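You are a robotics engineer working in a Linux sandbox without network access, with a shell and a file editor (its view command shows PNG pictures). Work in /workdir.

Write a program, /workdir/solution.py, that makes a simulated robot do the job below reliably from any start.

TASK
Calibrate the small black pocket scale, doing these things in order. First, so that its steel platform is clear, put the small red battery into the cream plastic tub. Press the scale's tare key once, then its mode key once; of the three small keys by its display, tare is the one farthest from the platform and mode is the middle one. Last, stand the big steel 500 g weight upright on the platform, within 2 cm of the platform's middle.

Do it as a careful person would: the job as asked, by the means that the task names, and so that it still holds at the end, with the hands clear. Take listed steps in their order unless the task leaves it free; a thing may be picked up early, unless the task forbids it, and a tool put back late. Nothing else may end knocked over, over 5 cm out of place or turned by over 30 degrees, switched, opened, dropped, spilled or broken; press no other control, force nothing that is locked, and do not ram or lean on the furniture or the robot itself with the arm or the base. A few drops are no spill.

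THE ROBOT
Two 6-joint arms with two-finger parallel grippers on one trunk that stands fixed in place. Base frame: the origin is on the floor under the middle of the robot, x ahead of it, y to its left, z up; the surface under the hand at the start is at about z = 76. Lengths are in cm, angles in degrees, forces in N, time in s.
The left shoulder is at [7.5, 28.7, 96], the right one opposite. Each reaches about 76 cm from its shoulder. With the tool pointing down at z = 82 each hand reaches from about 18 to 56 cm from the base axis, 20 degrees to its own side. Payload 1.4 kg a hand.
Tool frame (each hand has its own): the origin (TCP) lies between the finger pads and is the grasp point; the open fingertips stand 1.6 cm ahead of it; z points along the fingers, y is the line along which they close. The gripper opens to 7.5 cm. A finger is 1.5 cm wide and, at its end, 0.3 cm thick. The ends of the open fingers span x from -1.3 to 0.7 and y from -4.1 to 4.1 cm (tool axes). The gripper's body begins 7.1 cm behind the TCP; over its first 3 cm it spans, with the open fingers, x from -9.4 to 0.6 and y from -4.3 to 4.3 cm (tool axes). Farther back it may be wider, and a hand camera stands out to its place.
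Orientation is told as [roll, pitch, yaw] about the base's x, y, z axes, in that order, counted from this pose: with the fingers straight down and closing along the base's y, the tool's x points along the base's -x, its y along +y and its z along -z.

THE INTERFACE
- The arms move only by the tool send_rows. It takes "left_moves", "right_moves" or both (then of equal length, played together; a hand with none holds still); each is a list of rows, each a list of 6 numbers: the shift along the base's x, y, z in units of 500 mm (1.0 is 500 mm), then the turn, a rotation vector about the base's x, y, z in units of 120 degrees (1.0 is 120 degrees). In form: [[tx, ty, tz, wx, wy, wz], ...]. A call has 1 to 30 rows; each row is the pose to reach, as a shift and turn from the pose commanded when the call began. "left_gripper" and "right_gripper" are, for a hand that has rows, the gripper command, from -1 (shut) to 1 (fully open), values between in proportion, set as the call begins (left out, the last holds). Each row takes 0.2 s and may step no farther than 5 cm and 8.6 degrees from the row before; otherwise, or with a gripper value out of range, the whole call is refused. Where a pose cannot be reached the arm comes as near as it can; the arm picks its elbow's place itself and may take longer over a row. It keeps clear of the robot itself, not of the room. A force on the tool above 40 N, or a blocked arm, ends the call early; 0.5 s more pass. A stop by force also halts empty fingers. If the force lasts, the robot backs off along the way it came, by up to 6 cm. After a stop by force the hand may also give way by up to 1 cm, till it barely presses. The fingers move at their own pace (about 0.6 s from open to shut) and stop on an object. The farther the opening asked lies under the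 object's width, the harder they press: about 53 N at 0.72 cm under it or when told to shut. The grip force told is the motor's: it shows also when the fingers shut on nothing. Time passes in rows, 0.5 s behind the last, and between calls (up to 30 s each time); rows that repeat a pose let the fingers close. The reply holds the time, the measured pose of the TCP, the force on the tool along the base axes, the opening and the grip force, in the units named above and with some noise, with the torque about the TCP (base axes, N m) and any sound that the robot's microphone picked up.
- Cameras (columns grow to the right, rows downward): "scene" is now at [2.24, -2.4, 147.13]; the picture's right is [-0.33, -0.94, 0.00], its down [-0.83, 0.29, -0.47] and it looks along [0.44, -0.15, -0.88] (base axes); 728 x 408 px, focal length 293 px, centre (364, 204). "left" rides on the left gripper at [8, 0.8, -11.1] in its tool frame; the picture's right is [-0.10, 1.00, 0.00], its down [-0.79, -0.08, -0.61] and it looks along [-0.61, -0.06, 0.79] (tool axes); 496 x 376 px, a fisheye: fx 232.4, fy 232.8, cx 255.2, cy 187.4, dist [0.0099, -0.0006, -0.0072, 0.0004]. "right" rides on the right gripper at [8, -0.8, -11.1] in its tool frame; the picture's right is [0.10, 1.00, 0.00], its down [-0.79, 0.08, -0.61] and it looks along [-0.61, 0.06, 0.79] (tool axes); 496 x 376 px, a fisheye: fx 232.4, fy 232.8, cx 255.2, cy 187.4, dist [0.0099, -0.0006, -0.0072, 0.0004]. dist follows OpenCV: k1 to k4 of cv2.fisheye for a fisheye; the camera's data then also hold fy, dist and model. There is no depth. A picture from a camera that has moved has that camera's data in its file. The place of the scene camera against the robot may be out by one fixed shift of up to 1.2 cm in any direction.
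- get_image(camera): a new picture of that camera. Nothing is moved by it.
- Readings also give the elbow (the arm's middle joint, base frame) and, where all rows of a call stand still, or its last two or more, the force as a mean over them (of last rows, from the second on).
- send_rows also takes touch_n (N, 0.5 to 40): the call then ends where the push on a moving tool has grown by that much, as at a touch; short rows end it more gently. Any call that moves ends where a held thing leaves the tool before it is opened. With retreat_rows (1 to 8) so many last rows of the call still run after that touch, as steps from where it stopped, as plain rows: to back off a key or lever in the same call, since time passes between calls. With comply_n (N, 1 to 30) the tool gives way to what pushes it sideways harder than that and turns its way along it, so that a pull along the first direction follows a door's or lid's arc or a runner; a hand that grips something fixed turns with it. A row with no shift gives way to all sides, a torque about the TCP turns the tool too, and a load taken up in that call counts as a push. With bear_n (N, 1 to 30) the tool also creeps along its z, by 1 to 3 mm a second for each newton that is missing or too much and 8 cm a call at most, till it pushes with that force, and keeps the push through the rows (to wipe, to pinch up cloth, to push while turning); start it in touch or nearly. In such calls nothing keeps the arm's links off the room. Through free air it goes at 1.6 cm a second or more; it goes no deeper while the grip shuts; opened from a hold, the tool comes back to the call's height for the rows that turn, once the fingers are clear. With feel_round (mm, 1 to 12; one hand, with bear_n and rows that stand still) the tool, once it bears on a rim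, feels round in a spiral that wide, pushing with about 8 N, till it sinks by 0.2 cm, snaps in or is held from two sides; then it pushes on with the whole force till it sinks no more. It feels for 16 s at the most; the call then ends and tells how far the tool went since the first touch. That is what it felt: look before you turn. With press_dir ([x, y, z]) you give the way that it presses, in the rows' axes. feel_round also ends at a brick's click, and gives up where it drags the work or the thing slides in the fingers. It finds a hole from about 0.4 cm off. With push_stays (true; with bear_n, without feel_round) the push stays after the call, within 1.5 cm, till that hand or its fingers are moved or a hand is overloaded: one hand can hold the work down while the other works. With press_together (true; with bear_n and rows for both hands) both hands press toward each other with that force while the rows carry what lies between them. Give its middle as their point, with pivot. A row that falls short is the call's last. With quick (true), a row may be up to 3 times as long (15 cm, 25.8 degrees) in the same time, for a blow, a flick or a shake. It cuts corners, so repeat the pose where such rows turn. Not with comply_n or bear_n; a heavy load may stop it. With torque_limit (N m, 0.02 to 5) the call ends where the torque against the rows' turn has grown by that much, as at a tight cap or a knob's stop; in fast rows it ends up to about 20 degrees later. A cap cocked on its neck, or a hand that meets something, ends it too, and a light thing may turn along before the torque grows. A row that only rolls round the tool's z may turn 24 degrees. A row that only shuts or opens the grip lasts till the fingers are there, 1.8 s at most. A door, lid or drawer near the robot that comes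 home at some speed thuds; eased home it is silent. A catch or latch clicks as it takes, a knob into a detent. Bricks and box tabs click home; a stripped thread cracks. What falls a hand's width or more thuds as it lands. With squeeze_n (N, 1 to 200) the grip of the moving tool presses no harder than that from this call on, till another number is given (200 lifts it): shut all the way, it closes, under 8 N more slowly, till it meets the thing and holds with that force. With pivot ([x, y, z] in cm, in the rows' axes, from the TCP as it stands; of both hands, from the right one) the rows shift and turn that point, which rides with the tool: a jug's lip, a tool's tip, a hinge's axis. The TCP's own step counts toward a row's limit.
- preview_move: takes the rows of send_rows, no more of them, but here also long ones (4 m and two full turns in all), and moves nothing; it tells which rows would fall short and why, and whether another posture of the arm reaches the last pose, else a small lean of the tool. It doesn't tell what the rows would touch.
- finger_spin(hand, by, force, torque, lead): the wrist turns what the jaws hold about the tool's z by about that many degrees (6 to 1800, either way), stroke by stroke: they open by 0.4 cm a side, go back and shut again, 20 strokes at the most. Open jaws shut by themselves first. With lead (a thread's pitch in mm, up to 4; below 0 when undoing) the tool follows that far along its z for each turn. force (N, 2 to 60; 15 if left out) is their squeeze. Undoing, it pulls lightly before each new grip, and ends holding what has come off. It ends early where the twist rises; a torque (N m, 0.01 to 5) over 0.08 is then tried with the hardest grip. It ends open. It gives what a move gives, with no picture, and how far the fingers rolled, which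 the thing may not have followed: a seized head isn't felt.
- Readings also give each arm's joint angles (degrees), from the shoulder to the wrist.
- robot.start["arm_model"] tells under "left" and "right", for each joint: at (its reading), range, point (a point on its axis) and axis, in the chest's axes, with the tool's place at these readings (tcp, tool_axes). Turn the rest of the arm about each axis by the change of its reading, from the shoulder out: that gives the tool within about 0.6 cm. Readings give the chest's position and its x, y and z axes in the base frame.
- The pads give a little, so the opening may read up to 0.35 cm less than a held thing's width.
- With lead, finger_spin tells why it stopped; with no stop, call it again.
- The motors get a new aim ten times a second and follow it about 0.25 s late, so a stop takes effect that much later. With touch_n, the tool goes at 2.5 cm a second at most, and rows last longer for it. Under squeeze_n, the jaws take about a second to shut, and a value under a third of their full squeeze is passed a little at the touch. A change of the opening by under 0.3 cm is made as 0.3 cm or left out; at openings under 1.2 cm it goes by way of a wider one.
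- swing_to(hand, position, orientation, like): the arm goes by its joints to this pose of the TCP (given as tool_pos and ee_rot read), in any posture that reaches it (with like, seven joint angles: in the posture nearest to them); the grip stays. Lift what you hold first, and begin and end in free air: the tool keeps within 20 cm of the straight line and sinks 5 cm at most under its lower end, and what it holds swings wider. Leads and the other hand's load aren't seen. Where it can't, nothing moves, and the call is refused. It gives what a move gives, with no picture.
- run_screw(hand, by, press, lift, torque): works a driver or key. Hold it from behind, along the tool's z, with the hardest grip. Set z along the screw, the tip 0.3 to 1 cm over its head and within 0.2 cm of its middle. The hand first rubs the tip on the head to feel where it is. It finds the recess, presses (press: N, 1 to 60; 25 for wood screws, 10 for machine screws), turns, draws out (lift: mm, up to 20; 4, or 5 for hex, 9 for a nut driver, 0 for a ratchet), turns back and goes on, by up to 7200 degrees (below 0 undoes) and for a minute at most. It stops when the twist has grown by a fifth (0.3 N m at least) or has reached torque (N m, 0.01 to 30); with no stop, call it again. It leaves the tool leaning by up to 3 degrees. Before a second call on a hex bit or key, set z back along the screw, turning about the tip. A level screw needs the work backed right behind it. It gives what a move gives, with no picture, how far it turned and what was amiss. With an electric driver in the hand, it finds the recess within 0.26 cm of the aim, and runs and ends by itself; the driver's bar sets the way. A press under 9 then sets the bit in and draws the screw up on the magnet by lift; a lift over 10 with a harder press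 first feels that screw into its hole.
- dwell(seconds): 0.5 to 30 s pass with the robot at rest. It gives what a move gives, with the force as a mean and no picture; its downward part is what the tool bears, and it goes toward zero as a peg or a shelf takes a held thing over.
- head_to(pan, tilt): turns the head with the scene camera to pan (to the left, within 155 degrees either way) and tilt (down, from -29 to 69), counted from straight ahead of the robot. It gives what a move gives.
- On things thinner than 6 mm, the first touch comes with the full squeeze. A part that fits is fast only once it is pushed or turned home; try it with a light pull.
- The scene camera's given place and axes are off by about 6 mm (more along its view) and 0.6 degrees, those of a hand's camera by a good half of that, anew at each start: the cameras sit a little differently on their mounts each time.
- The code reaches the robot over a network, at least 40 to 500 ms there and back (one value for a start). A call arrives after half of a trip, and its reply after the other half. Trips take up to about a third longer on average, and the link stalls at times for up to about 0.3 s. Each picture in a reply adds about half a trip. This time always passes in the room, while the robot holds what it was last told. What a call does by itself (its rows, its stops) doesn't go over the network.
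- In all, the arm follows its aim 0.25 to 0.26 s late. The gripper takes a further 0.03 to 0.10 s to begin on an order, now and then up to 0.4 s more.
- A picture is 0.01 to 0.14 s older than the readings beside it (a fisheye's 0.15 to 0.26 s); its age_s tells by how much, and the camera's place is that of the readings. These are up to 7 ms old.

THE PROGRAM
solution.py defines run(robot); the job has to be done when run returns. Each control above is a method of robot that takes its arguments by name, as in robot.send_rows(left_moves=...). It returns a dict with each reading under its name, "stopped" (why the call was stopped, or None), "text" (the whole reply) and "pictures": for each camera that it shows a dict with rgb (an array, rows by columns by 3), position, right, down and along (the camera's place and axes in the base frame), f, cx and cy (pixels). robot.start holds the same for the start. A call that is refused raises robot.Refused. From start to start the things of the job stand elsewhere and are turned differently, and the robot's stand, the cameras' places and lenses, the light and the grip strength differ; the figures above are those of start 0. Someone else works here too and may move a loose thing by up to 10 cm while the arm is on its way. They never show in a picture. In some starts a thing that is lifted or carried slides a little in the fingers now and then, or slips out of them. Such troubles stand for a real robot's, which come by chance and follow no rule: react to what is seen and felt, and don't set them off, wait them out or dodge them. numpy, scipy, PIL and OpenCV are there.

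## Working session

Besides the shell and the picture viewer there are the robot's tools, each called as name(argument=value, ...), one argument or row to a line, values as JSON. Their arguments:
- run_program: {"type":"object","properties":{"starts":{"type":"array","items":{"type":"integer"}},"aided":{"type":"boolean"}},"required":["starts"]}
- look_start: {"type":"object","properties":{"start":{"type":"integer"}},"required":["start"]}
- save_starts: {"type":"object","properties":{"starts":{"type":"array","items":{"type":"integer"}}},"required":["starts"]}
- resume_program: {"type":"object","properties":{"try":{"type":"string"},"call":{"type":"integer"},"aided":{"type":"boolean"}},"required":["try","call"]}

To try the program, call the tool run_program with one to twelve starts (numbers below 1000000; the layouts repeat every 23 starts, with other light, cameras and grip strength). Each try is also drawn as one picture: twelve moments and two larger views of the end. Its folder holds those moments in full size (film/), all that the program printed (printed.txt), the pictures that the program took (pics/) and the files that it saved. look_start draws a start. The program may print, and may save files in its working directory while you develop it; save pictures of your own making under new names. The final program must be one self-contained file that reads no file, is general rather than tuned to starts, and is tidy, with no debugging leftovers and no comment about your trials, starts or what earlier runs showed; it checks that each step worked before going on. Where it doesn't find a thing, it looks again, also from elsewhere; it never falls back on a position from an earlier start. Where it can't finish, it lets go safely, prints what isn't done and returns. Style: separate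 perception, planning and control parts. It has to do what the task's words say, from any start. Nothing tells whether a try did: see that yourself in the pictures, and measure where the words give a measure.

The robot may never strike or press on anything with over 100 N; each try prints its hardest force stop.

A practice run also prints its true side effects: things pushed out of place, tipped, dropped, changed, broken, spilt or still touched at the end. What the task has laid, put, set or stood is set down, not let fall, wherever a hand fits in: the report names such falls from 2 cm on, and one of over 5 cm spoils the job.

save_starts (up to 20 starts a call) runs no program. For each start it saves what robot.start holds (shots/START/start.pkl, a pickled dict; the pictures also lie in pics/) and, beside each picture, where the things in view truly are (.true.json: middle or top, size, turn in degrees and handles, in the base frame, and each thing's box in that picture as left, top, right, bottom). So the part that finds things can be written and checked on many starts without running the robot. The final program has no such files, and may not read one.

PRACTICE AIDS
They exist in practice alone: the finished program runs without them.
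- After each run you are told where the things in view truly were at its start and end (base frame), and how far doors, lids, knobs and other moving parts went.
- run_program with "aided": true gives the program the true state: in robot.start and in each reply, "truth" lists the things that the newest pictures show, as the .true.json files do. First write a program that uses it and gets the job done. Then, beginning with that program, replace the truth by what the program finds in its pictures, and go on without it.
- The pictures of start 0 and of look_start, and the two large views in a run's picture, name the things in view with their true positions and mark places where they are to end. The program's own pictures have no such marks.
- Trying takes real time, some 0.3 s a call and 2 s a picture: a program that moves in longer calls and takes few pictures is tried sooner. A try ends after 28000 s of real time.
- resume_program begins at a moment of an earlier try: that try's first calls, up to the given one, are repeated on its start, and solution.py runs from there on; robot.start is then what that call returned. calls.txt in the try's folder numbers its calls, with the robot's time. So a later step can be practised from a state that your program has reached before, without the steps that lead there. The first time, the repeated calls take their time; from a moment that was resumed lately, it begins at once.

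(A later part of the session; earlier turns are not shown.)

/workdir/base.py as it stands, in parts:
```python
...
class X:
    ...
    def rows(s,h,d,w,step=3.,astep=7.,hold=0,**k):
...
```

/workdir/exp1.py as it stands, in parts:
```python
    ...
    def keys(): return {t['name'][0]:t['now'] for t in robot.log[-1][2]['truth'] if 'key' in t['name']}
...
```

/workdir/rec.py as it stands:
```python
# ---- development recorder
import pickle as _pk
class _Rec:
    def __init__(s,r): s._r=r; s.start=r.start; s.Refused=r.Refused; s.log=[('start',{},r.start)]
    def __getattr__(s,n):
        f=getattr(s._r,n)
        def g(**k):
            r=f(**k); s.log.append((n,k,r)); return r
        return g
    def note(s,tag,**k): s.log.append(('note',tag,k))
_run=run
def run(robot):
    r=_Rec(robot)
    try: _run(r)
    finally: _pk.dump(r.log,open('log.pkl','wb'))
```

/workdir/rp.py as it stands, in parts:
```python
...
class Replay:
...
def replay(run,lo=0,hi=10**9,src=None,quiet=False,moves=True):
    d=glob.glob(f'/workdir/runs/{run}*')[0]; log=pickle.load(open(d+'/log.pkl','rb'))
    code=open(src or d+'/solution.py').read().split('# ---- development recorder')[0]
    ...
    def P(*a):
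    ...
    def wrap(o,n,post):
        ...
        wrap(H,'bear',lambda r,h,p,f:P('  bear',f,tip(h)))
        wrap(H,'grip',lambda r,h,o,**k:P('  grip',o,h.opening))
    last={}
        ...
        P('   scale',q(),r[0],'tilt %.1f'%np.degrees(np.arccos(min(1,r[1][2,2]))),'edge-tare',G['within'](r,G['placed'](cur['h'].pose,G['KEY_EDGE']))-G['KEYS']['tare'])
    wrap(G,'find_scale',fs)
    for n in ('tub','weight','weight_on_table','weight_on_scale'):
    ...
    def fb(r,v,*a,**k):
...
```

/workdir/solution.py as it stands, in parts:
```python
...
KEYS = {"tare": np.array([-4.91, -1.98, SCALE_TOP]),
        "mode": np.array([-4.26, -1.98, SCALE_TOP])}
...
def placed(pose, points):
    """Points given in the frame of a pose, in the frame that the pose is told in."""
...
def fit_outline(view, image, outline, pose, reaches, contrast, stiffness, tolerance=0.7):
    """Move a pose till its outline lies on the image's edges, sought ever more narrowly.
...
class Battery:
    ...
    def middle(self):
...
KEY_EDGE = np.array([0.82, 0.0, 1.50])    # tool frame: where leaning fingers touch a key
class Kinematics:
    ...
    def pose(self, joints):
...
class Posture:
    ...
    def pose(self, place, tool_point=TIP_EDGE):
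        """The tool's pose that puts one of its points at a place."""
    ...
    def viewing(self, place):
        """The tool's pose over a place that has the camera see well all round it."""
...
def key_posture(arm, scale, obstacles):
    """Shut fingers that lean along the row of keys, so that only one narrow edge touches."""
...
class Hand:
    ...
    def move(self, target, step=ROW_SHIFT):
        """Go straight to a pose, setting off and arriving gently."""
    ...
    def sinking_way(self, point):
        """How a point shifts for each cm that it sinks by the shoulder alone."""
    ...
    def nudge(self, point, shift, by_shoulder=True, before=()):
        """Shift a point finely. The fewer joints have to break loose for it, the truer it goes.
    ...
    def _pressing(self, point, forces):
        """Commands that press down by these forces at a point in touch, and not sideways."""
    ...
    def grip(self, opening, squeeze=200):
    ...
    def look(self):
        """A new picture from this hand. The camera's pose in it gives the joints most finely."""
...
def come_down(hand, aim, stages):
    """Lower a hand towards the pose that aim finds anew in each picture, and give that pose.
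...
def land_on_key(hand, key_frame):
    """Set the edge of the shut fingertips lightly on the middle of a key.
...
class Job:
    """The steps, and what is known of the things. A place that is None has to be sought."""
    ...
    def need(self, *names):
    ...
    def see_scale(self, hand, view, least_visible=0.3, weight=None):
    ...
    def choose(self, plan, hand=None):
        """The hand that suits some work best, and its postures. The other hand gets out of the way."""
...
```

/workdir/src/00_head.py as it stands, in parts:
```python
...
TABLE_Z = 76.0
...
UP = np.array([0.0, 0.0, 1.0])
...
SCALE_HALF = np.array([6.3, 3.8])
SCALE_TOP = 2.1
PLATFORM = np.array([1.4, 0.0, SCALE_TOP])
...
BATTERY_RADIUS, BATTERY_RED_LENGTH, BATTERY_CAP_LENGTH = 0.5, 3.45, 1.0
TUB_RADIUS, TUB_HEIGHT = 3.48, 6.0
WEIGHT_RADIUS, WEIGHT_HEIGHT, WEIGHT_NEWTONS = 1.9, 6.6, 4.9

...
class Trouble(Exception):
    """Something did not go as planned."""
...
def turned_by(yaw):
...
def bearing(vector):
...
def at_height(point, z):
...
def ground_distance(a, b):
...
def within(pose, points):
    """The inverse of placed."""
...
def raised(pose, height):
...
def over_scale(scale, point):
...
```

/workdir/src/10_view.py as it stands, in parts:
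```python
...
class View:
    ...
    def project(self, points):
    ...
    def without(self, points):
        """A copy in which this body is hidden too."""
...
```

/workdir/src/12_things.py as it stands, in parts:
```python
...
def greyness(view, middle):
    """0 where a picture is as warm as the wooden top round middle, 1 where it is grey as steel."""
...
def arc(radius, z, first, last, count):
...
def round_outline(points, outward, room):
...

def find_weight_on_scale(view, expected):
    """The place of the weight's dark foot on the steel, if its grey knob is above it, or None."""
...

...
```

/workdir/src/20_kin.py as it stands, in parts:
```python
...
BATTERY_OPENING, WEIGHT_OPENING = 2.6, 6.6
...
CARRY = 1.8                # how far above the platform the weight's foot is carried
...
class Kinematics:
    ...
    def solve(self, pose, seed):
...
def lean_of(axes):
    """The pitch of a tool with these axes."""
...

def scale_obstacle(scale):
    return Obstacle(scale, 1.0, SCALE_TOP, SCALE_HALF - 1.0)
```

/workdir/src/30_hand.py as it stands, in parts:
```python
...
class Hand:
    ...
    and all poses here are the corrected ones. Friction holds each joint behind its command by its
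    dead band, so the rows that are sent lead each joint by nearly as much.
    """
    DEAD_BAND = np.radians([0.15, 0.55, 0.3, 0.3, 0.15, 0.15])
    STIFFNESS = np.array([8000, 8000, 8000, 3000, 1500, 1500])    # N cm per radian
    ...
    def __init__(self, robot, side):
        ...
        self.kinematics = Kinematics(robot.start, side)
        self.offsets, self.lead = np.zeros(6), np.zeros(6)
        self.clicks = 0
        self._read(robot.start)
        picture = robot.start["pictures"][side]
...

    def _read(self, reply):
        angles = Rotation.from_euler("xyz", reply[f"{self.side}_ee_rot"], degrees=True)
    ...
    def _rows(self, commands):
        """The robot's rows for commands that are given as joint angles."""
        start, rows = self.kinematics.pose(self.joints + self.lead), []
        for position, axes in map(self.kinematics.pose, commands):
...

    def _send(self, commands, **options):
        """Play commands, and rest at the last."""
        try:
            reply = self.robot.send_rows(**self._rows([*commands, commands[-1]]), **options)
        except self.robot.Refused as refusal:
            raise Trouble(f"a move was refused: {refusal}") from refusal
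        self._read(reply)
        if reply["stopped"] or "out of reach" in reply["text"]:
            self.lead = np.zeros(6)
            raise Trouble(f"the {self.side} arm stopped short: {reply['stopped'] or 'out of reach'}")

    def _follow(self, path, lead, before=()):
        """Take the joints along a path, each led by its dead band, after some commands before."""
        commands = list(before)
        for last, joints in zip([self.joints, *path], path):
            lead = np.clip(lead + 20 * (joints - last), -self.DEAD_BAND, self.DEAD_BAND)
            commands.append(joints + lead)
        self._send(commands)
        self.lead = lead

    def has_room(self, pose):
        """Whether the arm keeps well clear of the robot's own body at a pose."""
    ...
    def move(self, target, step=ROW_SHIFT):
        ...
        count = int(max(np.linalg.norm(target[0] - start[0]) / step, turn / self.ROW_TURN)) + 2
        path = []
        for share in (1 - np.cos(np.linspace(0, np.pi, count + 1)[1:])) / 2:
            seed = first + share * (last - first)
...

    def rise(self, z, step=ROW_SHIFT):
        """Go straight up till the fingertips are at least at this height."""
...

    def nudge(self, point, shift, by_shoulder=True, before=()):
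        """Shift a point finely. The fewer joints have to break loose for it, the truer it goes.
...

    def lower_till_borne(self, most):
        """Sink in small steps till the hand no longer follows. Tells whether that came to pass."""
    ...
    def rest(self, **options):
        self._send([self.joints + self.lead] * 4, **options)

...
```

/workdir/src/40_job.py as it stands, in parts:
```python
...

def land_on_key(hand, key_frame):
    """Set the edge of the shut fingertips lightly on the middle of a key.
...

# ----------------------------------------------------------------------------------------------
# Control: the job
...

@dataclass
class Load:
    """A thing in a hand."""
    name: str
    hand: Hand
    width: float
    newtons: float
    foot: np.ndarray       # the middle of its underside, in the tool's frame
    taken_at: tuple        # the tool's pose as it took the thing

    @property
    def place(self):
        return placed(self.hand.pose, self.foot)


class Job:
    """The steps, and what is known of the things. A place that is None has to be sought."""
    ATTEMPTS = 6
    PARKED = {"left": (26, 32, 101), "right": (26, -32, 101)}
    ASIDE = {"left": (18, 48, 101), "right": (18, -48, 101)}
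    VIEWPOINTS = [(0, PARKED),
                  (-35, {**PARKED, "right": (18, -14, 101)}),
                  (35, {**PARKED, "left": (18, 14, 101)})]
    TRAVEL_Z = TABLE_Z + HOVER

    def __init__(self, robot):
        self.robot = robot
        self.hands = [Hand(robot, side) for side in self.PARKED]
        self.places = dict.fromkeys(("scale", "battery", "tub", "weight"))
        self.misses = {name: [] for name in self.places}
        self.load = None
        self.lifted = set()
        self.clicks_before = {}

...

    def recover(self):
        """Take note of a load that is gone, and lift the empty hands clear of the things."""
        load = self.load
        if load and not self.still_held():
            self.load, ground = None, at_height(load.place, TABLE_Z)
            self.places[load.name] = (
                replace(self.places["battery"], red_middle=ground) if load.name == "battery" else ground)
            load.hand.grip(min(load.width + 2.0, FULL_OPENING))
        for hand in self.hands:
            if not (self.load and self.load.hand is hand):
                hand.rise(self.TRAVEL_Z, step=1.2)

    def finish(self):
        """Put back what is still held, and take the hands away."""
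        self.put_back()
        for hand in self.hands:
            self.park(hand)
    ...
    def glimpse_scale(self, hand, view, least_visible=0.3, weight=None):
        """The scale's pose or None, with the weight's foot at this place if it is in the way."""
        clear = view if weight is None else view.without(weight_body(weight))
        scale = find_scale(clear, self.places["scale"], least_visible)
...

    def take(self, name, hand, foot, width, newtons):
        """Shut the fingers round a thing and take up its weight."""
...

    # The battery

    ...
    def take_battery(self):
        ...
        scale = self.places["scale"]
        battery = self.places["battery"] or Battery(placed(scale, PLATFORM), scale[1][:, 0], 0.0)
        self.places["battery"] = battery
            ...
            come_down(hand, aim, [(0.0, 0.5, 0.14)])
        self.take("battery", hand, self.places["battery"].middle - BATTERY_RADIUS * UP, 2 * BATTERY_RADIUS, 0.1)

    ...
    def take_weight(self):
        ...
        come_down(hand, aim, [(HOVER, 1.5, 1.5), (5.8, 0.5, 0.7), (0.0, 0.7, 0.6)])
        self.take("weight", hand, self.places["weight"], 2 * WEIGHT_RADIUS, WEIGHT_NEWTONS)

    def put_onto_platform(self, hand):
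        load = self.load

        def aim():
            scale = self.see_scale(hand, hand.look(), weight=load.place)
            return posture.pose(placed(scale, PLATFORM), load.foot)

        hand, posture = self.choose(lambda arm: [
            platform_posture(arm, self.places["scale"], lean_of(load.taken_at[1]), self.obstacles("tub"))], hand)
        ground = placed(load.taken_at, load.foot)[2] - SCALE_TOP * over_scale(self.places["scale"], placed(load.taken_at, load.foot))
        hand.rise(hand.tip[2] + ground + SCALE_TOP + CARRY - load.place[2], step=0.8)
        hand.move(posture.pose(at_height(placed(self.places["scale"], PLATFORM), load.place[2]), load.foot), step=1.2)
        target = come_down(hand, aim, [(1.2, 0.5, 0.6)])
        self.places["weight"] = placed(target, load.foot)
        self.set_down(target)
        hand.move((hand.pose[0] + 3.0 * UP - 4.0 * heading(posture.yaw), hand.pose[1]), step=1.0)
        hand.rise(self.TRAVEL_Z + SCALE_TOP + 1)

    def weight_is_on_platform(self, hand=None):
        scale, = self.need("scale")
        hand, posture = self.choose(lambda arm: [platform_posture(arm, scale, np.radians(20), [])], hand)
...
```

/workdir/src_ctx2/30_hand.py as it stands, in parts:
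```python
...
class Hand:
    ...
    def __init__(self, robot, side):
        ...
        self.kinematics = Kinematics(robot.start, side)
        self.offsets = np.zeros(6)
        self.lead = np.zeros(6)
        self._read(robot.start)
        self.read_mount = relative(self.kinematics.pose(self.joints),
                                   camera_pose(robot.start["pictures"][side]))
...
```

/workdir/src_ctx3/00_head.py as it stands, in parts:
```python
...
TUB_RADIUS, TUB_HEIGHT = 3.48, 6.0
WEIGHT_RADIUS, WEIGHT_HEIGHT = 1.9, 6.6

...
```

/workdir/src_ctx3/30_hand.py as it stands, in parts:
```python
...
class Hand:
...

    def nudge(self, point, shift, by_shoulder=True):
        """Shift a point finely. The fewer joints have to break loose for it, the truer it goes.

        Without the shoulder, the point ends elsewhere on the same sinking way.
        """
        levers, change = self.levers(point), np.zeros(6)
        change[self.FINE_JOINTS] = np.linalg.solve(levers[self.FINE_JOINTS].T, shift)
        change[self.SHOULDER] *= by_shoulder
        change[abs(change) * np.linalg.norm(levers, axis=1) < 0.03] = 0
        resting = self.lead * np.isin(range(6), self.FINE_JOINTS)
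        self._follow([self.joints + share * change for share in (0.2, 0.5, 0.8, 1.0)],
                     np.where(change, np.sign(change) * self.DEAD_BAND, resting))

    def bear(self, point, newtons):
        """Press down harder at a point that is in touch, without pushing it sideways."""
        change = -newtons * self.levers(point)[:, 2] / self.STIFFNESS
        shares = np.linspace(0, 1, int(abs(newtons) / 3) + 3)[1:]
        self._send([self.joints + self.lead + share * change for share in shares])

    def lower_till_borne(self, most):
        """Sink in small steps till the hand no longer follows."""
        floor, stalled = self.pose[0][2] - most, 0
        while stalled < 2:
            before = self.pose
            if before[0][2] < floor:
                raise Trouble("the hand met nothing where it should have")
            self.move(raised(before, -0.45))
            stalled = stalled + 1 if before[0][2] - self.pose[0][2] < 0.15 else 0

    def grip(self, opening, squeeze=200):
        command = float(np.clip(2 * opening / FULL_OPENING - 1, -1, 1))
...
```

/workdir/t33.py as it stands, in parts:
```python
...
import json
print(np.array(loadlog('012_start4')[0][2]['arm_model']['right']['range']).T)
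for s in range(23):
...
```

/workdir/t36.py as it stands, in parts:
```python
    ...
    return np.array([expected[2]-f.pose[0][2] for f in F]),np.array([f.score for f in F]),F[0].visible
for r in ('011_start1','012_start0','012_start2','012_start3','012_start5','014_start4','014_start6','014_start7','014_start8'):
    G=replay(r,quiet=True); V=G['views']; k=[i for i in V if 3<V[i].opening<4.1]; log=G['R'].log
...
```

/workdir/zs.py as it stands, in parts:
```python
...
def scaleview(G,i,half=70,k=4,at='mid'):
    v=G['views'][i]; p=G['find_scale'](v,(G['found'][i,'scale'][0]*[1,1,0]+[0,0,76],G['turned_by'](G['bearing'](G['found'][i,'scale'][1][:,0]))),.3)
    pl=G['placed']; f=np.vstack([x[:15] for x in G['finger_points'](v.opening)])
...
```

```bash
cd /workdir && cat > disp.py <<'E'
"""python disp.py RUNPREFIX : the display at the end of each run"""
from zs import *
import os
ims=[]
for d in sorted(sum((glob.glob(f'runs/{p}*') for p in sys.argv[1:]),[])):
    r=os.path.basename(d); G=replay(r+'',quiet=True); log=G['R'].log
    ks=[i for (i,n),p in G['found'].items() if n=='scale' and p is not None]
    clicks=[i for i,(n,k,x) in enumerate(log) if x.get('heard')]
    for i in ks[-1:]:
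        v=G['views'][i]; v.hidden[:]=False; p=G['find_scale'](v.without(G['weight_body'](G['placed'](G['found'][i,'scale'],G['PLATFORM']))),G['found'][i,'scale'],.3) or G['found'][i,'scale']
        u,w=np.meshgrid(np.linspace(-2.9,-5.6,108),np.linspace(3,-3,240),indexing='ij')
        px=v.project(G['placed'](p,np.dstack([u,w,np.full_like(u,2.03)]))).astype(np.float32)
        im=cv2.remap(v.rgb,px[...,0],px[...,1],cv2.INTER_CUBIC); cv2.putText(im,r+' c%d'%len(clicks),(2,12),0,.45,(255,0,0),1); ims.append(im)
save(ims,4)
E
sed -i "s|d=glob.glob(f'/workdir/runs/{run}\*')\[0\]|d=sorted(glob.glob(f'/workdir/runs/{run}*'))[0]|" rp.py
python disp.py 014; python rp.py 014_start6 44 125 | grep -v move | sed 's/scale (n[0-9]* //; s/v[01].[0-9]*) .*tilt//' | cut -c1-60 | paste - - 
```

```text
replay ended 188 send_rows
45    s0.99  0.1 edge-tare [-0.15  0.24  3.04]	47    s0.98  0.3 edge-tare [-0.25 -0.14  0.94]
48    s0.98  0.0 edge-tare [-0.22 -0.14  0.92]	49   nudge [0.49 0.42 0.  ] by_shoulder 
50    s0.97  0.2 edge-tare [0.34 0.33 0.99]	51   nudge [-0.17 -0.17 -0.59] 
52    s0.96  0.4 edge-tare [0.48 0.38 0.72]	53   nudge [-0.26 -0.18 -0.  ] by_shoulder 
54    s0.95  0.3 edge-tare [0.1  0.11 0.58]	55   nudge [-0.1  -0.1  -0.35] 
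56    s0.95  0.2 edge-tare [-0.08 -0.08  0.37]	57   nudge [0.19 0.19 0.  ] by_shoulder 
58    s0.98  0.4 edge-tare [0.1  0.07 0.22]	59   nudge [-0.07 -0.07 -0.22] 
60    s0.96  0.4 edge-tare [0.09 0.1  0.15]	61   !! None click
61   nudge [0.37 0.37 1.2 ] before 	64    s0.98  0.4 edge-tare [1.74 1.87 7.06]
65   grip 0.0 0.0	66    s0.97  0.1 edge-tare [1.76 1.9  7.04]
68    s0.98  0.0 edge-tare [0.67 0.14 2.89]	70    s0.97  0.2 edge-tare [ 0.5  -0.03  1.23]
71    s0.98  0.1 edge-tare [ 0.5  -0.03  1.23]	72   nudge [0.5  0.38 0.  ] by_shoulder 
73    s0.99  0.1 edge-tare [0.94 0.35 1.25]	74   nudge [-0.21 -0.21 -0.75] 
75    s0.97  0.1 edge-tare [1.05 0.38 0.76]	76   nudge [-0.18 -0.18 -0.  ] by_shoulder 
77    s0.95  0.2 edge-tare [0.71 0.07 0.64]	78   nudge [-0.11 -0.11 -0.38] 
79    s0.98  0.1 edge-tare [ 0.59 -0.05  0.36]	80   nudge [0.16 0.16 0.  ] by_shoulder 
81    s0.97  0.1 edge-tare [0.78 0.12 0.26]	82   nudge [-0.08 -0.08 -0.26] 
83    s0.95  0.2 edge-tare [0.85 0.19 0.23]	84   nudge [0.18 0.18 0.6 ] 
85    s0.95  0.1 edge-tare [0.82 0.1  0.2 ]	86   nudge [-0.06 -0.06 -0.2 ] 
87    s0.98  0.3 edge-tare [0.83 0.12 0.21]	88   nudge [-0.06 -0.06 -0.21] 
89    s0.97  0.1 edge-tare [0.84 0.12 0.2 ]	90   nudge [0.18 0.18 0.6 ] 
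91    s0.96  0.2 edge-tare [0.94 0.15 0.5 ]	92   nudge [-0.09 -0.09 -0.3 ] 
93    s0.94  0.4 edge-tare [1.03 0.21 0.49]	94   nudge [-0.23 -0.08 -0.  ] by_shoulder 
95    s0.94  0.0 edge-tare [0.73 0.04 0.32]	96   nudge [-0.1  -0.09 -0.32] 
97    s0.95  0.1 edge-tare [ 0.52 -0.15  0.17]	98   nudge [0.18 0.18 0.6 ] 
99    s0.97  0.1 edge-tare [ 0.43 -0.18  0.28]	100   nudge [0.18 0.18 0.6 ] 
101    s0.95  0.2 edge-tare [0.68 0.07 0.97]	102   nudge [0.25 0.2  0.  ] by_shoulder 
103    s0.97  0.2 edge-tare [1.07 0.44 1.2 ]	104   nudge [-0.2  -0.2  -0.72] 
105    s0.96  0.2 edge-tare [1.09 0.45 0.75]	106   nudge [-0.21 -0.25 -0.  ] by_shoulder 
107    s0.97  0.2 edge-tare [ 0.6  -0.02  0.44]	108   nudge [0.18 0.15 0.  ] by_shoulder 
109    s0.99  0.1 edge-tare [0.83 0.22 0.52]	110   nudge [-0.09 -0.09 -0.31] 
111    s0.98  0.3 edge-tare [0.98 0.33 0.47]	112   nudge [-0.18 -0.2  -0.  ] by_shoulder 
113    s0.94  0.4 edge-tare [0.74 0.1  0.3 ]	114   nudge [-0.09 -0.09 -0.3 ] 
115    s0.97  0.0 edge-tare [ 0.49 -0.14  0.03]	116   nudge [0.18 0.18 0.6 ] 
117    s0.98  0.1 edge-tare [ 0.45 -0.13  0.36]	118   nudge [0.18 0.18 0.6 ] 
119    s0.96  0.4 edge-tare [ 0.6  -0.01  0.73]	120   nudge [0.26 0.22 0.  ] by_shoulder 
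121    s0.95  0.2 edge-tare [1.   0.37 0.95]	122   nudge [-0.16 -0.16 -0.57] 
123    s0.94  0.3 edge-tare [1.12 0.46 0.72]	124   nudge [-0.25 -0.27 -0.  ] by_shoulder 
125    s0.99  0.1 edge-tare [0.82 0.19 0.58]	130 >> Trouble: the fingertips do not settle on the key.
209 >> The job is done.	views [8, 12, 14, 16, 18, 20, 28, 30, 32, 38, 41, 43, 45, 47
```

View /workdir/v/a.png

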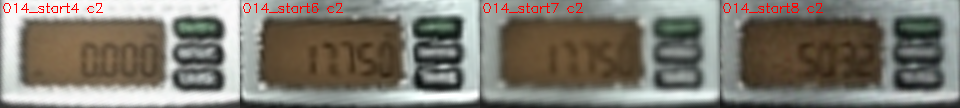

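```bash
cd /workdir && cat > kt.sh <<'E'
python rp.py $1 $2 $3 | grep -v move | sed 's/scale (n[0-9]* //; s/v[01].[0-9]*) .*tilt//' | cut -c1-60 | paste - -
E
sh kt.sh 014_start8 36 80; cat > t37.py <<'E'
from zs import *
G=replay(sys.argv[1],quiet=True); log=G['R'].log
clicks=[i for i,(n,k,x) in enumerate(log) if x.get('heard')]
ims=[]
for c in clicks:
    n,k,r=log[c]; print(c,repr(r['heard']),r['time']-max(x['time'] for n,k,x in log[:c] if 'time' in x),[np.round(np.array(x[:3])*50,2).tolist() for key,v in k.items() if 'moves' in key for x in v])
    ks=[i for (i,n),p in G['found'].items() if n=='scale' and p is not None]
    for i in (max(k for k in ks if k<c),min(k for k in ks if k>c)):
        v=G['views'][i]; ims.append(crop(G,i,G['placed'](G['found'][i,'scale'],[-4.3,-0.5,2.1]),55,3))
save(ims,4)
E
python t37.py 014_start8
```

```text
39    tub (n1 s0.91 v1.00) [42.21 30.37 76.36] rel [  0.07  	42    s0.98  4.2 edge-tare [1.36 2.83 7.28]
43   grip 0.0 0.0	44    s0.97  0.1 edge-tare [1.42 2.91 7.3 ]
46    s0.98  0.0 edge-tare [0.04 0.08 3.22]	48    s0.96  0.1 edge-tare [ 0.04 -0.06  1.06]
49    s0.98  0.1 edge-tare [ 0.04 -0.07  1.05]	50   nudge [0.27 0.35 0.  ] by_shoulder 
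51    s0.96  0.2 edge-tare [0.23 0.32 1.03]	52   nudge [-0.18 -0.17 -0.62] 
53    s0.98  0.1 edge-tare [0.12 0.2  0.49]	54   nudge [-0.09 -0.08 -0.3 ] 
55    s0.95  0.2 edge-tare [0.16 0.23 0.37]	56   nudge [-0.07 -0.06 -0.22] 
57    s0.98  0.1 edge-tare [0.02 0.08 0.09]	58   !! None click
58   nudge [0.37 0.34 1.2 ] before 	61    s0.98  0.3 edge-tare [1.77 1.99 7.02]
62   grip 0.0 0.0	63    s0.98  0.1 edge-tare [1.76 2.   7.02]
65    s0.96  0.2 edge-tare [0.76 0.26 3.11]	67    s0.96  0.1 edge-tare [ 0.66 -0.14  1.22]
68    s0.97  0.1 edge-tare [ 0.67 -0.14  1.21]	69   nudge [0.33 0.46 0.  ] by_shoulder 
70    s0.99  0.2 edge-tare [0.95 0.27 1.3 ]	71   nudge [-0.22 -0.2  -0.78] 
72    s0.96  0.2 edge-tare [0.86 0.18 0.55]	73   nudge [-0.1  -0.09 -0.33] 
74    s0.97  0.2 edge-tare [0.72 0.01 0.14]	75   !! None click
75   nudge [0.37 0.33 1.2 ] before 	78   grip 7.5 7.51
80    weight_on_table (n2 s0.91 v1.00) [ 43.41 -13.24  75.83	106 >> The job is done.
views [9, 14, 16, 18, 29, 31, 33, 39, 42, 44, 46, 48, 49, 51	
58 'click' 3.200000000000003 [[-0.3, -0.22, -0.43], [-0.6, -0.44, -0.85], [-0.91, -0.66, -1.26], [-1.22, -0.89, -1.67], [-1.22, -0.89, -1.67], [-0.79, -0.57, -1.09], [-0.36, -0.26, -0.51], [0.0, 0.0, 0.0], [0.34, 0.31, 1.13], [0.47, 0.43, 1.6], [0.56, 0.52, 1.95], [0.56, 0.52, 1.95]]
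75 'click' 3.200000000000003 [[-0.31, -0.22, -0.44], [-0.61, -0.44, -0.87], [-0.93, -0.66, -1.29], [-1.24, -0.89, -1.71], [-1.24, -0.89, -1.71], [-0.8, -0.57, -1.12], [-0.37, -0.26, -0.52], [0.0, 0.0, 0.0], [0.34, 0.3, 1.14], [0.47, 0.42, 1.61], [0.56, 0.5, 1.96], [0.56, 0.5, 1.96]]
```

View /workdir/v/a.png

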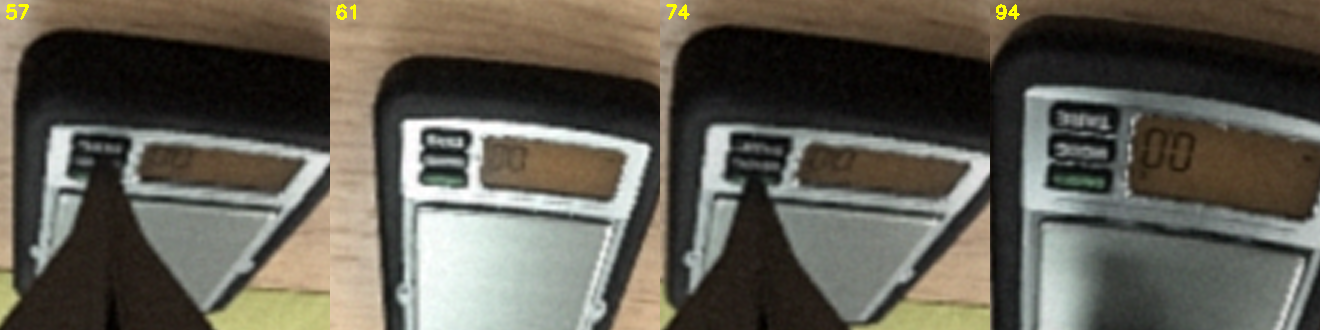

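```bash
cd /workdir && cat > exp3.py <<'E'
def run(robot):
    job=Job(robot); scale,=job.need('scale')
    hand,posture=job.choose(lambda arm:[key_posture(arm,scale,[])])
    hand.move(posture.viewing(scale[0])); job.see_scale(hand,hand.look(),.7); hand.grip(0.)
    def key_frame():
        s=job.see_scale(hand,hand.look()); return placed(s,KEYS['mode']),s[1]
    ims=[]
    def shot(t):
        v=hand.look(); p=job.see_scale(hand,v)
        u,w=np.meshgrid(np.linspace(-2.9,-5.6,81),np.linspace(3,-3,180),indexing='ij')
        px=v.project(placed(p,np.dstack([u,w,np.full_like(u,2.03)]))).astype(np.float32)
        im=cv2.remap(v.rgb,px[...,0],px[...,1],cv2.INTER_CUBIC); im=np.clip((im-40.)*2,0,255).astype(np.uint8); cv2.putText(im,t,(2,12),0,.45,(0,0,255),1); ims.append(im)
        g=ims+[ims[0]*0]*(-len(ims)%6); cv2.imwrite('disp.png',np.vstack([np.hstack(g[i:i+6]) for i in range(0,len(g),6)])[...,::-1])
    come_down(hand,lambda:posture.pose(key_frame()[0],KEY_EDGE),[(3.,1.,1.),(1.,1.,.5)]); shot('start')
    for hold in (1,1,1,1,2,2,2,2,3,3,4,4,6,6,8,11,16):
        for k in range(3):
            try: land_on_key(hand,key_frame); break
            except Trouble as t: print(t)
        pt=placed(hand.pose,KEY_EDGE); c=hand.clicks
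        hand.nudge(pt,-1.5*hand.sinking_way(pt),before=hand._pressing(pt,5.5*np.array([.25,.5,.75]+[1]*hold+[.65,.3,0])))
        shot('hold %d c%d'%(hold,hand.clicks-c))
E
cat src/*.py exp3.py rec.py > solution.py
```

```text
(no output)
```

run_program(
  starts=[8],
  aided=true,
)

```text
start 8: the program ran to its end; ended at 198 s after 208 calls; force stops 0; side effects: none; picture: runs/015_start8/film.png
truly, at the start (base frame, cm): battery middle [44.1, -1.8, 78.6], turned 60.0 degrees; spent battery tub middle [42.2, 29.8, 79.0], turned 116.0 degrees; calibration weight middle [41.3, -12.8, 79.3], turned -127.0 degrees; pocket scale platform top [44.9, 0.0, 78.1], turned -90.0 degrees; pocket scale middle [43.5, 0.0, 77.1], turned -90.0 degrees; wash bowl middle [40.0, -65.5, 78.8], turned -90.0 degrees; weighing dish middle [55.5, 27.5, 77.1], turned -90.0 degrees; tester slider middle [54.4, -33.7, 77.7], slid to 0.0 (shut 0.0, open 2.0); battery tester middle [56.6, -37.0, 77.0], turned -90.0 degrees; battery middle [63.0, -46.2, 76.9], turned 0.0 degrees; battery middle [63.0, -48.7, 76.9], turned 0.0 degrees; battery tray middle [63.0, -50.0, 76.6], turned -90.0 degrees; battery middle [63.0, -53.7, 76.9], turned 0.0 degrees; small weighing dish middle [65.0, 27.5, 76.8], turned -90.0 degrees
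truly, at the end (base frame, cm): battery middle [44.1, -1.8, 78.6], turned 60.0 degrees; spent battery tub middle [42.2, 29.8, 79.0], turned 116.0 degrees; tare key middle [38.7, -2.0, 78.0], slid to -0.0 (shut 0.0, open 0.1); mode key middle [39.3, -2.0, 78.0], slid to -0.0 (shut 0.0, open 0.1); calibration weight middle [41.3, -12.8, 79.3], turned -127.0 degrees; pocket scale platform top [44.9, 0.0, 78.1], turned -90.0 degrees; power key middle [39.9, -2.0, 78.0], slid to -0.0 (shut 0.0, open 0.1); pocket scale middle [43.5, 0.0, 77.1], turned -90.0 degrees; woven mat middle [68.0, -2.0, 76.1], its own corners [[51.5, 21.0, 76.1], [51.5, -25.0, 76.1], [84.5, -25.0, 76.1], [84.5, 21.0, 76.1]], 100% lying open; weighing dish middle [55.5, 27.5, 77.1], turned -90.0 degrees; tester slider middle [54.4, -33.7, 77.7], slid to 0.0 (shut 0.0, open 2.0); small weighing dish middle [65.0, 27.5, 76.8], turned -90.0 degrees; battery tester middle [56.6, -37.0, 77.0], turned -90.0 degrees; right work table drawer middle [59.2, -33.3, 66.2], slid to 0.0 (shut 0.0, open 66.1); scale cover middle [78.5, 11.6, 76.6], turned -6.0 degrees; left work table drawer middle [59.2, 33.3, 66.2], slid to 0.0 (shut 0.0, open 66.1)
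truly, parts that move: tester slider slides from 0 (shut) to 20 (open) mm: 0 at the start, 0 to 0 on the way, 0 at the end; left work table drawer slides from 0 (shut) to 661 (open) mm: 0 at the start, 0 to 0 on the way, 0 at the end; right work table drawer slides from 0 (shut) to 661 (open) mm: 0 at the start, 0 to 0 on the way, 0 at the end; tare key slides from 0 (shut) to 1 (open) mm: -0 at the start, -0 to -0 on the way, -0 at the end; mode key slides from 0 (shut) to 1 (open) mm: -0 at the start, -0 to 0.7 on the way, -0 at the end; power key slides from 0 (shut) to 1 (open) mm: -0 at the start, -0 to -0 on the way, -0 at the end
```

View /workdir/runs/015_start8/disp.png

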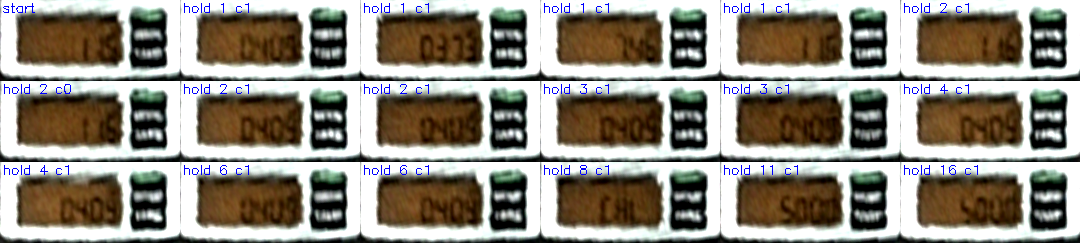

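```bash
cd /workdir
cat > t38.py <<'E'
from zs import *
for r in ('011_start1','012_start0','012_start2','012_start3','012_start4','012_start5'):
    G=replay(r,quiet=True); log=G['R'].log; out=[]
    for (i,n),p in G['found'].items():
        if n!='scale' or p is None or G['views'][i].opening>.2: continue
        v=G['views'][i]; hid=v.hidden; p=G['find_scale'](v,(p[0]*[1,1,0]+[0,0,76],G['turned_by'](G['bearing'](p[1][:,0]))),.3)
        e=G['within'](p,G['placed'](v.tool,G['KEY_EDGE']))-G['KEYS']['tare']
        k=log[i-1][1]; rows=[x for key,x in k.items() if 'moves' in key]
        if rows and len(rows[0])==3 and e[2]<.4: out.append('%d:(%.2f %.2f)'%(i,e[0],e[2]))
    print(r,*out)
E
python t38.py
```

```text
Traceback (most recent call last):
  File "/workdir/t38.py", line 4, in <module>
    for (i,n),p in G['found'].items():
                   ~~~~~~~~~~~~~~~~^^
RuntimeError: dictionary changed size during iteration
```

```bash
cd /workdir && sed -i "s/in G\['found'\].items():/in list(G['found'].items()):/" t38.py && python t38.py
```

```text
011_start1 50:(0.07 -0.06) 104:(0.62 -0.03)
012_start0 94:(-0.15 -0.03) 118:(0.73 -0.09)
012_start2 73:(-0.05 -0.13)
012_start3
012_start4 67:(0.11 -0.00) 69:(0.15 -0.02) 71:(0.13 -0.02) 73:(0.13 -0.03) 75:(0.12 -0.02) 77:(0.13 -0.03) 79:(0.09 -0.02) 81:(0.12 -0.02) 83:(0.12 -0.02) 85:(0.12 -0.02) 87:(0.13 -0.03) 89:(0.13 -0.04)
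012_start5 63:(-0.00 -0.07) 98:(0.64 -0.07)
```

```bash
cd /workdir && python - <<'E'
def sub(f,a,b,n=1):
    s=open(f).read(); assert a in s,(f,a); open(f,'w').write(s.replace(a,b,n))
def between(f,a,b,new):
    s=open(f).read(); i=s.index(a); j=s.index(b,i); open(f,'w').write(s[:i]+new+s[j:])
f='src/30_hand.py'
sub(f,'''    dead band, so the rows that are sent lead each joint by nearly as much.''','''    dead band, so the rows lead each joint by as much while it moves.''')
sub(f,'[0.15, 0.55, 0.3, 0.3, 0.15, 0.15]','[0.2, 0.7, 0.4, 0.3, 0.15, 0.15]')
sub(f,'''        self.offsets, self.lead = np.zeros(6), np.zeros(6)
        self.clicks = 0
''','''        self.offsets = np.zeros(6)
        self.clicks = 0
        self.least_opening = 0.0           # while it holds a thing, a narrower opening means a slip
''')
sub(f,'self.kinematics.pose(self.joints + self.lead), []','self.kinematics.pose(self.joints), []')
between(f,'    def _send(','    def has_room','''    def _send(self, commands, **options):
        try:
            reply = self.robot.send_rows(**self._rows(commands), **options)
        except self.robot.Refused as refusal:
            raise Trouble(f"a move was refused: {refusal}") from refusal
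        self._read(reply)
        if reply["stopped"] or "out of reach" in reply["text"]:
            raise Trouble(f"the {self.side} arm stopped short: {reply['stopped'] or 'out of reach'}")
        if self.has_slipped:
            raise Trouble(f"what the {self.side} hand held has slipped")

    def _led(self, path):
        """Commands that take the joints along a path and leave no pull on them at its end."""
        commands, lead = [], np.zeros(6)
        for last, joints in zip([self.joints, *path], path):
            lead = np.clip(lead + 20 * (joints - last), -self.DEAD_BAND, self.DEAD_BAND)
            commands.append(joints + lead)
        return [*commands, commands[-1], path[-1]]

''')
sub(f,'''    def _read(self''','''    @property
    def has_slipped(self):
        return self.least_opening > 0 and self.opening < self.least_opening

    def _read(self''')
between(f,'        path = []\n','    def rise(','''
        def waypoint(share):
            seed = first + share * (last - first)
            pose = start[0] + share * (target[0] - start[0]), self.kinematics.pose(seed)[1]
            return self.kinematics.solve(pose, seed)[0]

        if count > 28:
            self.move(self.kinematics.pose(waypoint(0.5)), step)
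            self.move(target, step)
        else:
            shares = (1 - np.cos(np.linspace(0, np.pi, count + 1)[1:])) / 2
            self._send(self._led([waypoint(share) - self.offsets for share in shares]))

''')
between(f,'    def nudge(','    def lower_till_borne','''    def nudge(self, point, shift, by_shoulder=True):
        """Shift a point finely. The fewer joints have to break loose for it, the truer it goes.

        Without the shoulder, the point ends elsewhere on the same sinking way.
        """
        levers, change = self.levers(point), np.zeros(6)
        change[self.FINE_JOINTS] = np.linalg.solve(levers[self.FINE_JOINTS].T, shift)
        change[self.SHOULDER] *= by_shoulder
        change[abs(change) * np.linalg.norm(levers, axis=1) < 0.03] = 0
        self._send(self._led([self.joints + share * change for share in (0.3, 0.7, 1.0)]))

    def give(self, point):
        """How far the joints' commands turn for each newton down at a point, and none sideways."""
        return -self.levers(point)[:, 2] / self.STIFFNESS

    def bear(self, point, newtons):
        """Press down harder at a point that is in touch; below 0, take up a load there."""
        self._send([self.joints + share * newtons * self.give(point) for share in (0.3, 0.7, 1, 1)])

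    def tap(self, point, gap, newtons):
        """Sink a point across a small gap, press briefly, and lift off again, all in one move."""
        sink = np.eye(6)[self.SHOULDER] / -self.levers(point)[self.SHOULDER, 2]
        lead = np.sign(sink) * self.DEAD_BAND
        touching = self.joints + (gap + 0.1) * sink + lead
        lifted = self.joints - 1.2 * sink
        shares = [0, 0, 0.2, 0.55, 1, 1, 0.3] if newtons < 10 else [0, 0, 0.15, 0.4, 0.7, 1, 0.65, 0.3]
        pressing = [touching + share * newtons * self.give(point) for share in shares]
        self._send([*pressing, self.joints, lifted - lead, lifted - lead, lifted])

''')
sub(f,'[self.joints + self.lead] * 4','[self.joints] * 5')

f='src/12_things.py'
sub(f,'def find_weight_on_scale(','''def weight_slide(view, foot):
    """How far a held weight hangs lower than with its foot at this place; 0 if it isn't seen."""
    points = np.vstack([arc(1.79, 4.6, -50, 50, 24), arc(1.55, 6.35, 130, 230, 16)])
    outline = round_outline(points, -np.ones(len(points)), np.ones(len(points)))
    image, axes = greyness(view, foot), turned_by(bearing(view.pose[0] - foot))
    fits = (fit_outline(view, image, outline, (foot - slide * UP, axes), (0.6, 0.35, 0.2), 0.1,
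                        [2.0, 2.0, 0.02] + [1e4] * 3, tolerance=1.5)
            for slide in (0, 0.7, 1.4, 2.1, 2.8))
    pose = best_fit(fits, 0.65, 0.75)
    return foot[2] - pose[0][2] if pose else 0.0


def find_weight_on_scale(''')

f='src/20_kin.py'
sub(f,'''def scale_obstacle(''','''def beside_platform(scale, weight):
    """The place beside the scale from which the weight crosses to the platform, clear of the keys."""
    side = np.copysign(SCALE_HALF[1] + WEIGHT_RADIUS + 1.5, within(scale, weight)[1])
    return at_height(placed(scale, PLATFORM + [0, side, 0]), weight[2])


def next_leg(scale, foot):
    """The next short shift of the carried weight, or None once it hangs over the platform's middle."""
    way = placed(scale, PLATFORM) + CARRY * UP - foot
    if way[2] > 0.7:
        return way[2] * UP
    return way * min(1, 3.8 / np.linalg.norm(way)) if np.hypot(*way[:2]) > 0.5 else None


def scale_obstacle(''')

f='src/40_job.py'
between(f,'def land_on_key','# -------','''def line_up_with_key(hand, key_frame):
    """Bring the edge of the shut fingertips just over the middle of a key, and give its height.

    key_frame finds the key anew in each picture. The edge is kept on the line along which the
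    shoulder alone lowers it onto the key.
    """
    clicks = hand.clicks
    for _ in range(30):
        frame, edge = key_frame(), placed(hand.pose, KEY_EDGE)
        height, way = max(within(frame, edge)[2], 0), hand.sinking_way(edge)
        landing = within(frame, edge + height * way) * [1, 1, 0]
        on_line = abs(landing[0]) < 0.08 + 0.15 * max(height - 0.35, 0) and abs(landing[1]) < 0.22
        if hand.clicks > clicks:
            raise Trouble("a key has clicked early")
        if np.linalg.norm(landing) > 3:
            raise Trouble("the scale has been moved")
        if on_line and height < 0.4:
            return height
        if on_line:
            hand.nudge(edge, (height - 0.28) * way)
        elif height < 0.08 + 0.6 * np.linalg.norm(landing):
            hand.nudge(edge, -0.5 * way)
        else:
            hand.nudge(edge, -frame[1] @ landing, by_shoulder=False)
    raise Trouble("the fingertips do not settle over the key")


def press_key(hand, key_frame):
    """Tap a key, harder each time, till its click is heard."""
    clicks = hand.clicks
    for newtons in (6.5, 9.0, 13.0, 20.0):
        gap = line_up_with_key(hand, key_frame)
        hand.tap(placed(hand.pose, KEY_EDGE), gap, newtons)
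        if hand.clicks > clicks:
            return
    raise Trouble("the key does not click")


''')
between(f,'@dataclass\nclass Load','class Job','''@dataclass
class Grip:
    """How a thing is held."""
    around: float          # the opening with which the fingers go round it and leave it
    least: float           # the openings between which they have it as they should
    most: float
    squeeze: float
    newtons: float         # what it weighs


GRIPS = {"battery": Grip(BATTERY_OPENING, 0.5, 1.4, 20, 0.1),
         "weight": Grip(WEIGHT_OPENING, 3.5, 4.2, 200, 4.9)}


@dataclass
class Load:
    """A thing in a hand."""
    name: str
    hand: Hand
    foot: np.ndarray       # the middle of its underside, in the tool's frame
    home: np.ndarray       # where that was as the thing was taken
    axes: np.ndarray       # and the tool's axes then

    @property
    def place(self):
        return placed(self.hand.pose, self.foot)


''')
between(f,'    def recover(','    def finish','''    def recover(self):
        """Let go of a load that has slipped, and lift the empty hands clear of the things."""
        load = self.load
        if load and load.hand.has_slipped:
            load.hand.least_opening, ground = 0.0, at_height(load.place, TABLE_Z)
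            self.places[load.name] = (
                replace(self.places["battery"], red_middle=ground) if load.name == "battery" else ground)
            load.hand.rest()
            if load.hand.opening > GRIPS[load.name].least / 2:
                load.hand.lower_till_borne(4.5)
            self.let_go()
        for hand in self.hands:
            if not hand.least_opening:
                hand.rise(self.TRAVEL_Z, step=1.2)

''')
between(f,'    def take(self','    # The battery','''    def take(self, name, hand, foot):
        """Shut the fingers round a thing and take up its weight."""
        grip = GRIPS[name]
        hand.grip(0.0, grip.squeeze)
        if not grip.least < hand.opening < grip.most:
            hand.grip(grip.around)
            raise Trouble(f"the fingers did not get the {name}")
        self.load = Load(name, hand, within(hand.pose, foot) * [1, 0, 1], foot, hand.pose[1])
        self.lifted.add(name)
        hand.least_opening = grip.least
        hand.bear(foot, -grip.newtons)

    def let_go(self, opening=None):
        load, self.load = self.load, None
        load.hand.least_opening = 0.0
        load.hand.grip(opening or GRIPS[load.name].around)

    def set_down(self):
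        """Lower the load till it stands, hand its weight over, and let go."""
        load = self.load
        if not load.hand.lower_till_borne(4.5):
            raise Trouble(f"nothing bears the {load.name} where it should")
        load.hand.bear(load.place, 0.7 * GRIPS[load.name].newtons)
        self.let_go()

    def put_back(self):
        load = self.load
        if load:
            for height in (max(load.place[2] - load.home[2], 2.0), 2.0):
                load.hand.move((load.home + height * UP - load.axes @ load.foot, load.axes), step=1.2)
            self.set_down()

''')
sub(f,' * UP, 2 * BATTERY_RADIUS, 0.1)',' * UP)')
sub(f,'''        self.load = None
        hand.grip(1.9)
''','''        self.let_go(1.9)
''')
sub(f,'''        self.take("weight", hand, self.places["weight"], 2 * WEIGHT_RADIUS, WEIGHT_NEWTONS)
''','''        weight = self.places["weight"]
        self.take("weight", hand, weight)
        hand.move(raised(hand.pose, CARRY + (0 if over_scale(scale, weight) else SCALE_TOP)), step=0.8)

    def watch_weight(self):
        """A picture from the hand with the weight, in which it shows whether that has slid down."""
        load = self.load
        view = load.hand.look()
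        slide = weight_slide(view, load.place)
        if slide > 0.6:
            load.foot = within(load.hand.pose, load.place - slide * UP)
        return view
''')
between(f,'    def put_onto_platform','        hand.move((hand.pose[0] + 3.0','''    def put_onto_platform(self, hand):
        """Carry the weight low, and over the scale's edge in short legs with a look before each."""
        load, scale = self.load, self.places["scale"]
        hand, posture = self.choose(
            lambda arm: [platform_posture(arm, scale, lean_of(load.axes), self.obstacles("tub"))], hand)
        if ground_distance(load.place, placed(scale, PLATFORM)) > 8.5:
            self.watch_weight()
            foot = at_height(load.place, load.home[2] + SCALE_TOP + CARRY)
            hand.move(posture.pose(beside_platform(scale, foot), load.foot), step=1.2)
        for _ in range(15):
            leg = next_leg(self.see_scale(hand, self.watch_weight(), weight=load.place), load.place)
            if leg is None:
                break
            hand.move(posture.pose(load.place + leg, load.foot), step=1.0)
        else:
            raise Trouble("the weight does not settle over the platform")
        self.places["weight"] = placed(self.places["scale"], PLATFORM)
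        hand.move(posture.pose(self.places["weight"] + 0.7 * UP, load.foot), step=0.5)
        self.set_down()
''')
sub('src/00_head.py','WEIGHT_RADIUS, WEIGHT_HEIGHT, WEIGHT_NEWTONS = 1.9, 6.6, 4.9','WEIGHT_RADIUS, WEIGHT_HEIGHT = 1.9, 6.6')
s=open('rp.py').read()
s=s.replace("wrap(H,'grip',lambda r,h,o,**k:","hasattr(H,'tap') and wrap(H,'tap',lambda r,h,p,*a:P('  tap',*a))\n        wrap(H,'grip',lambda r,h,o,*a,**k:")
s=s.replace("    def fb(","    if 'weight_slide' in G: wrap(G,'weight_slide',lambda r,*a:P('   slide %.2f'%r,q()))\n    def fb(")
open('rp.py','w').write(s)
E
cat > static.py <<'E'
# development only: end a call at the top of each tap, so that the report shows the keys' travel
_send0=Hand._send
def _send1(self,commands,**o):
    import sys
    if sys._getframe(1).f_code.co_name=='tap':
        q=self.joints.copy(); _send0(self,commands[:6]); d=self.joints-commands[5]; _send0(self,[c+d for c in commands[6:]])
    else: _send0(self,commands,**o)
Hand._send=_send1
E
cat src/*.py static.py rec.py > solution.py; python -m py_compile solution.py
```

```text
(no output)
```

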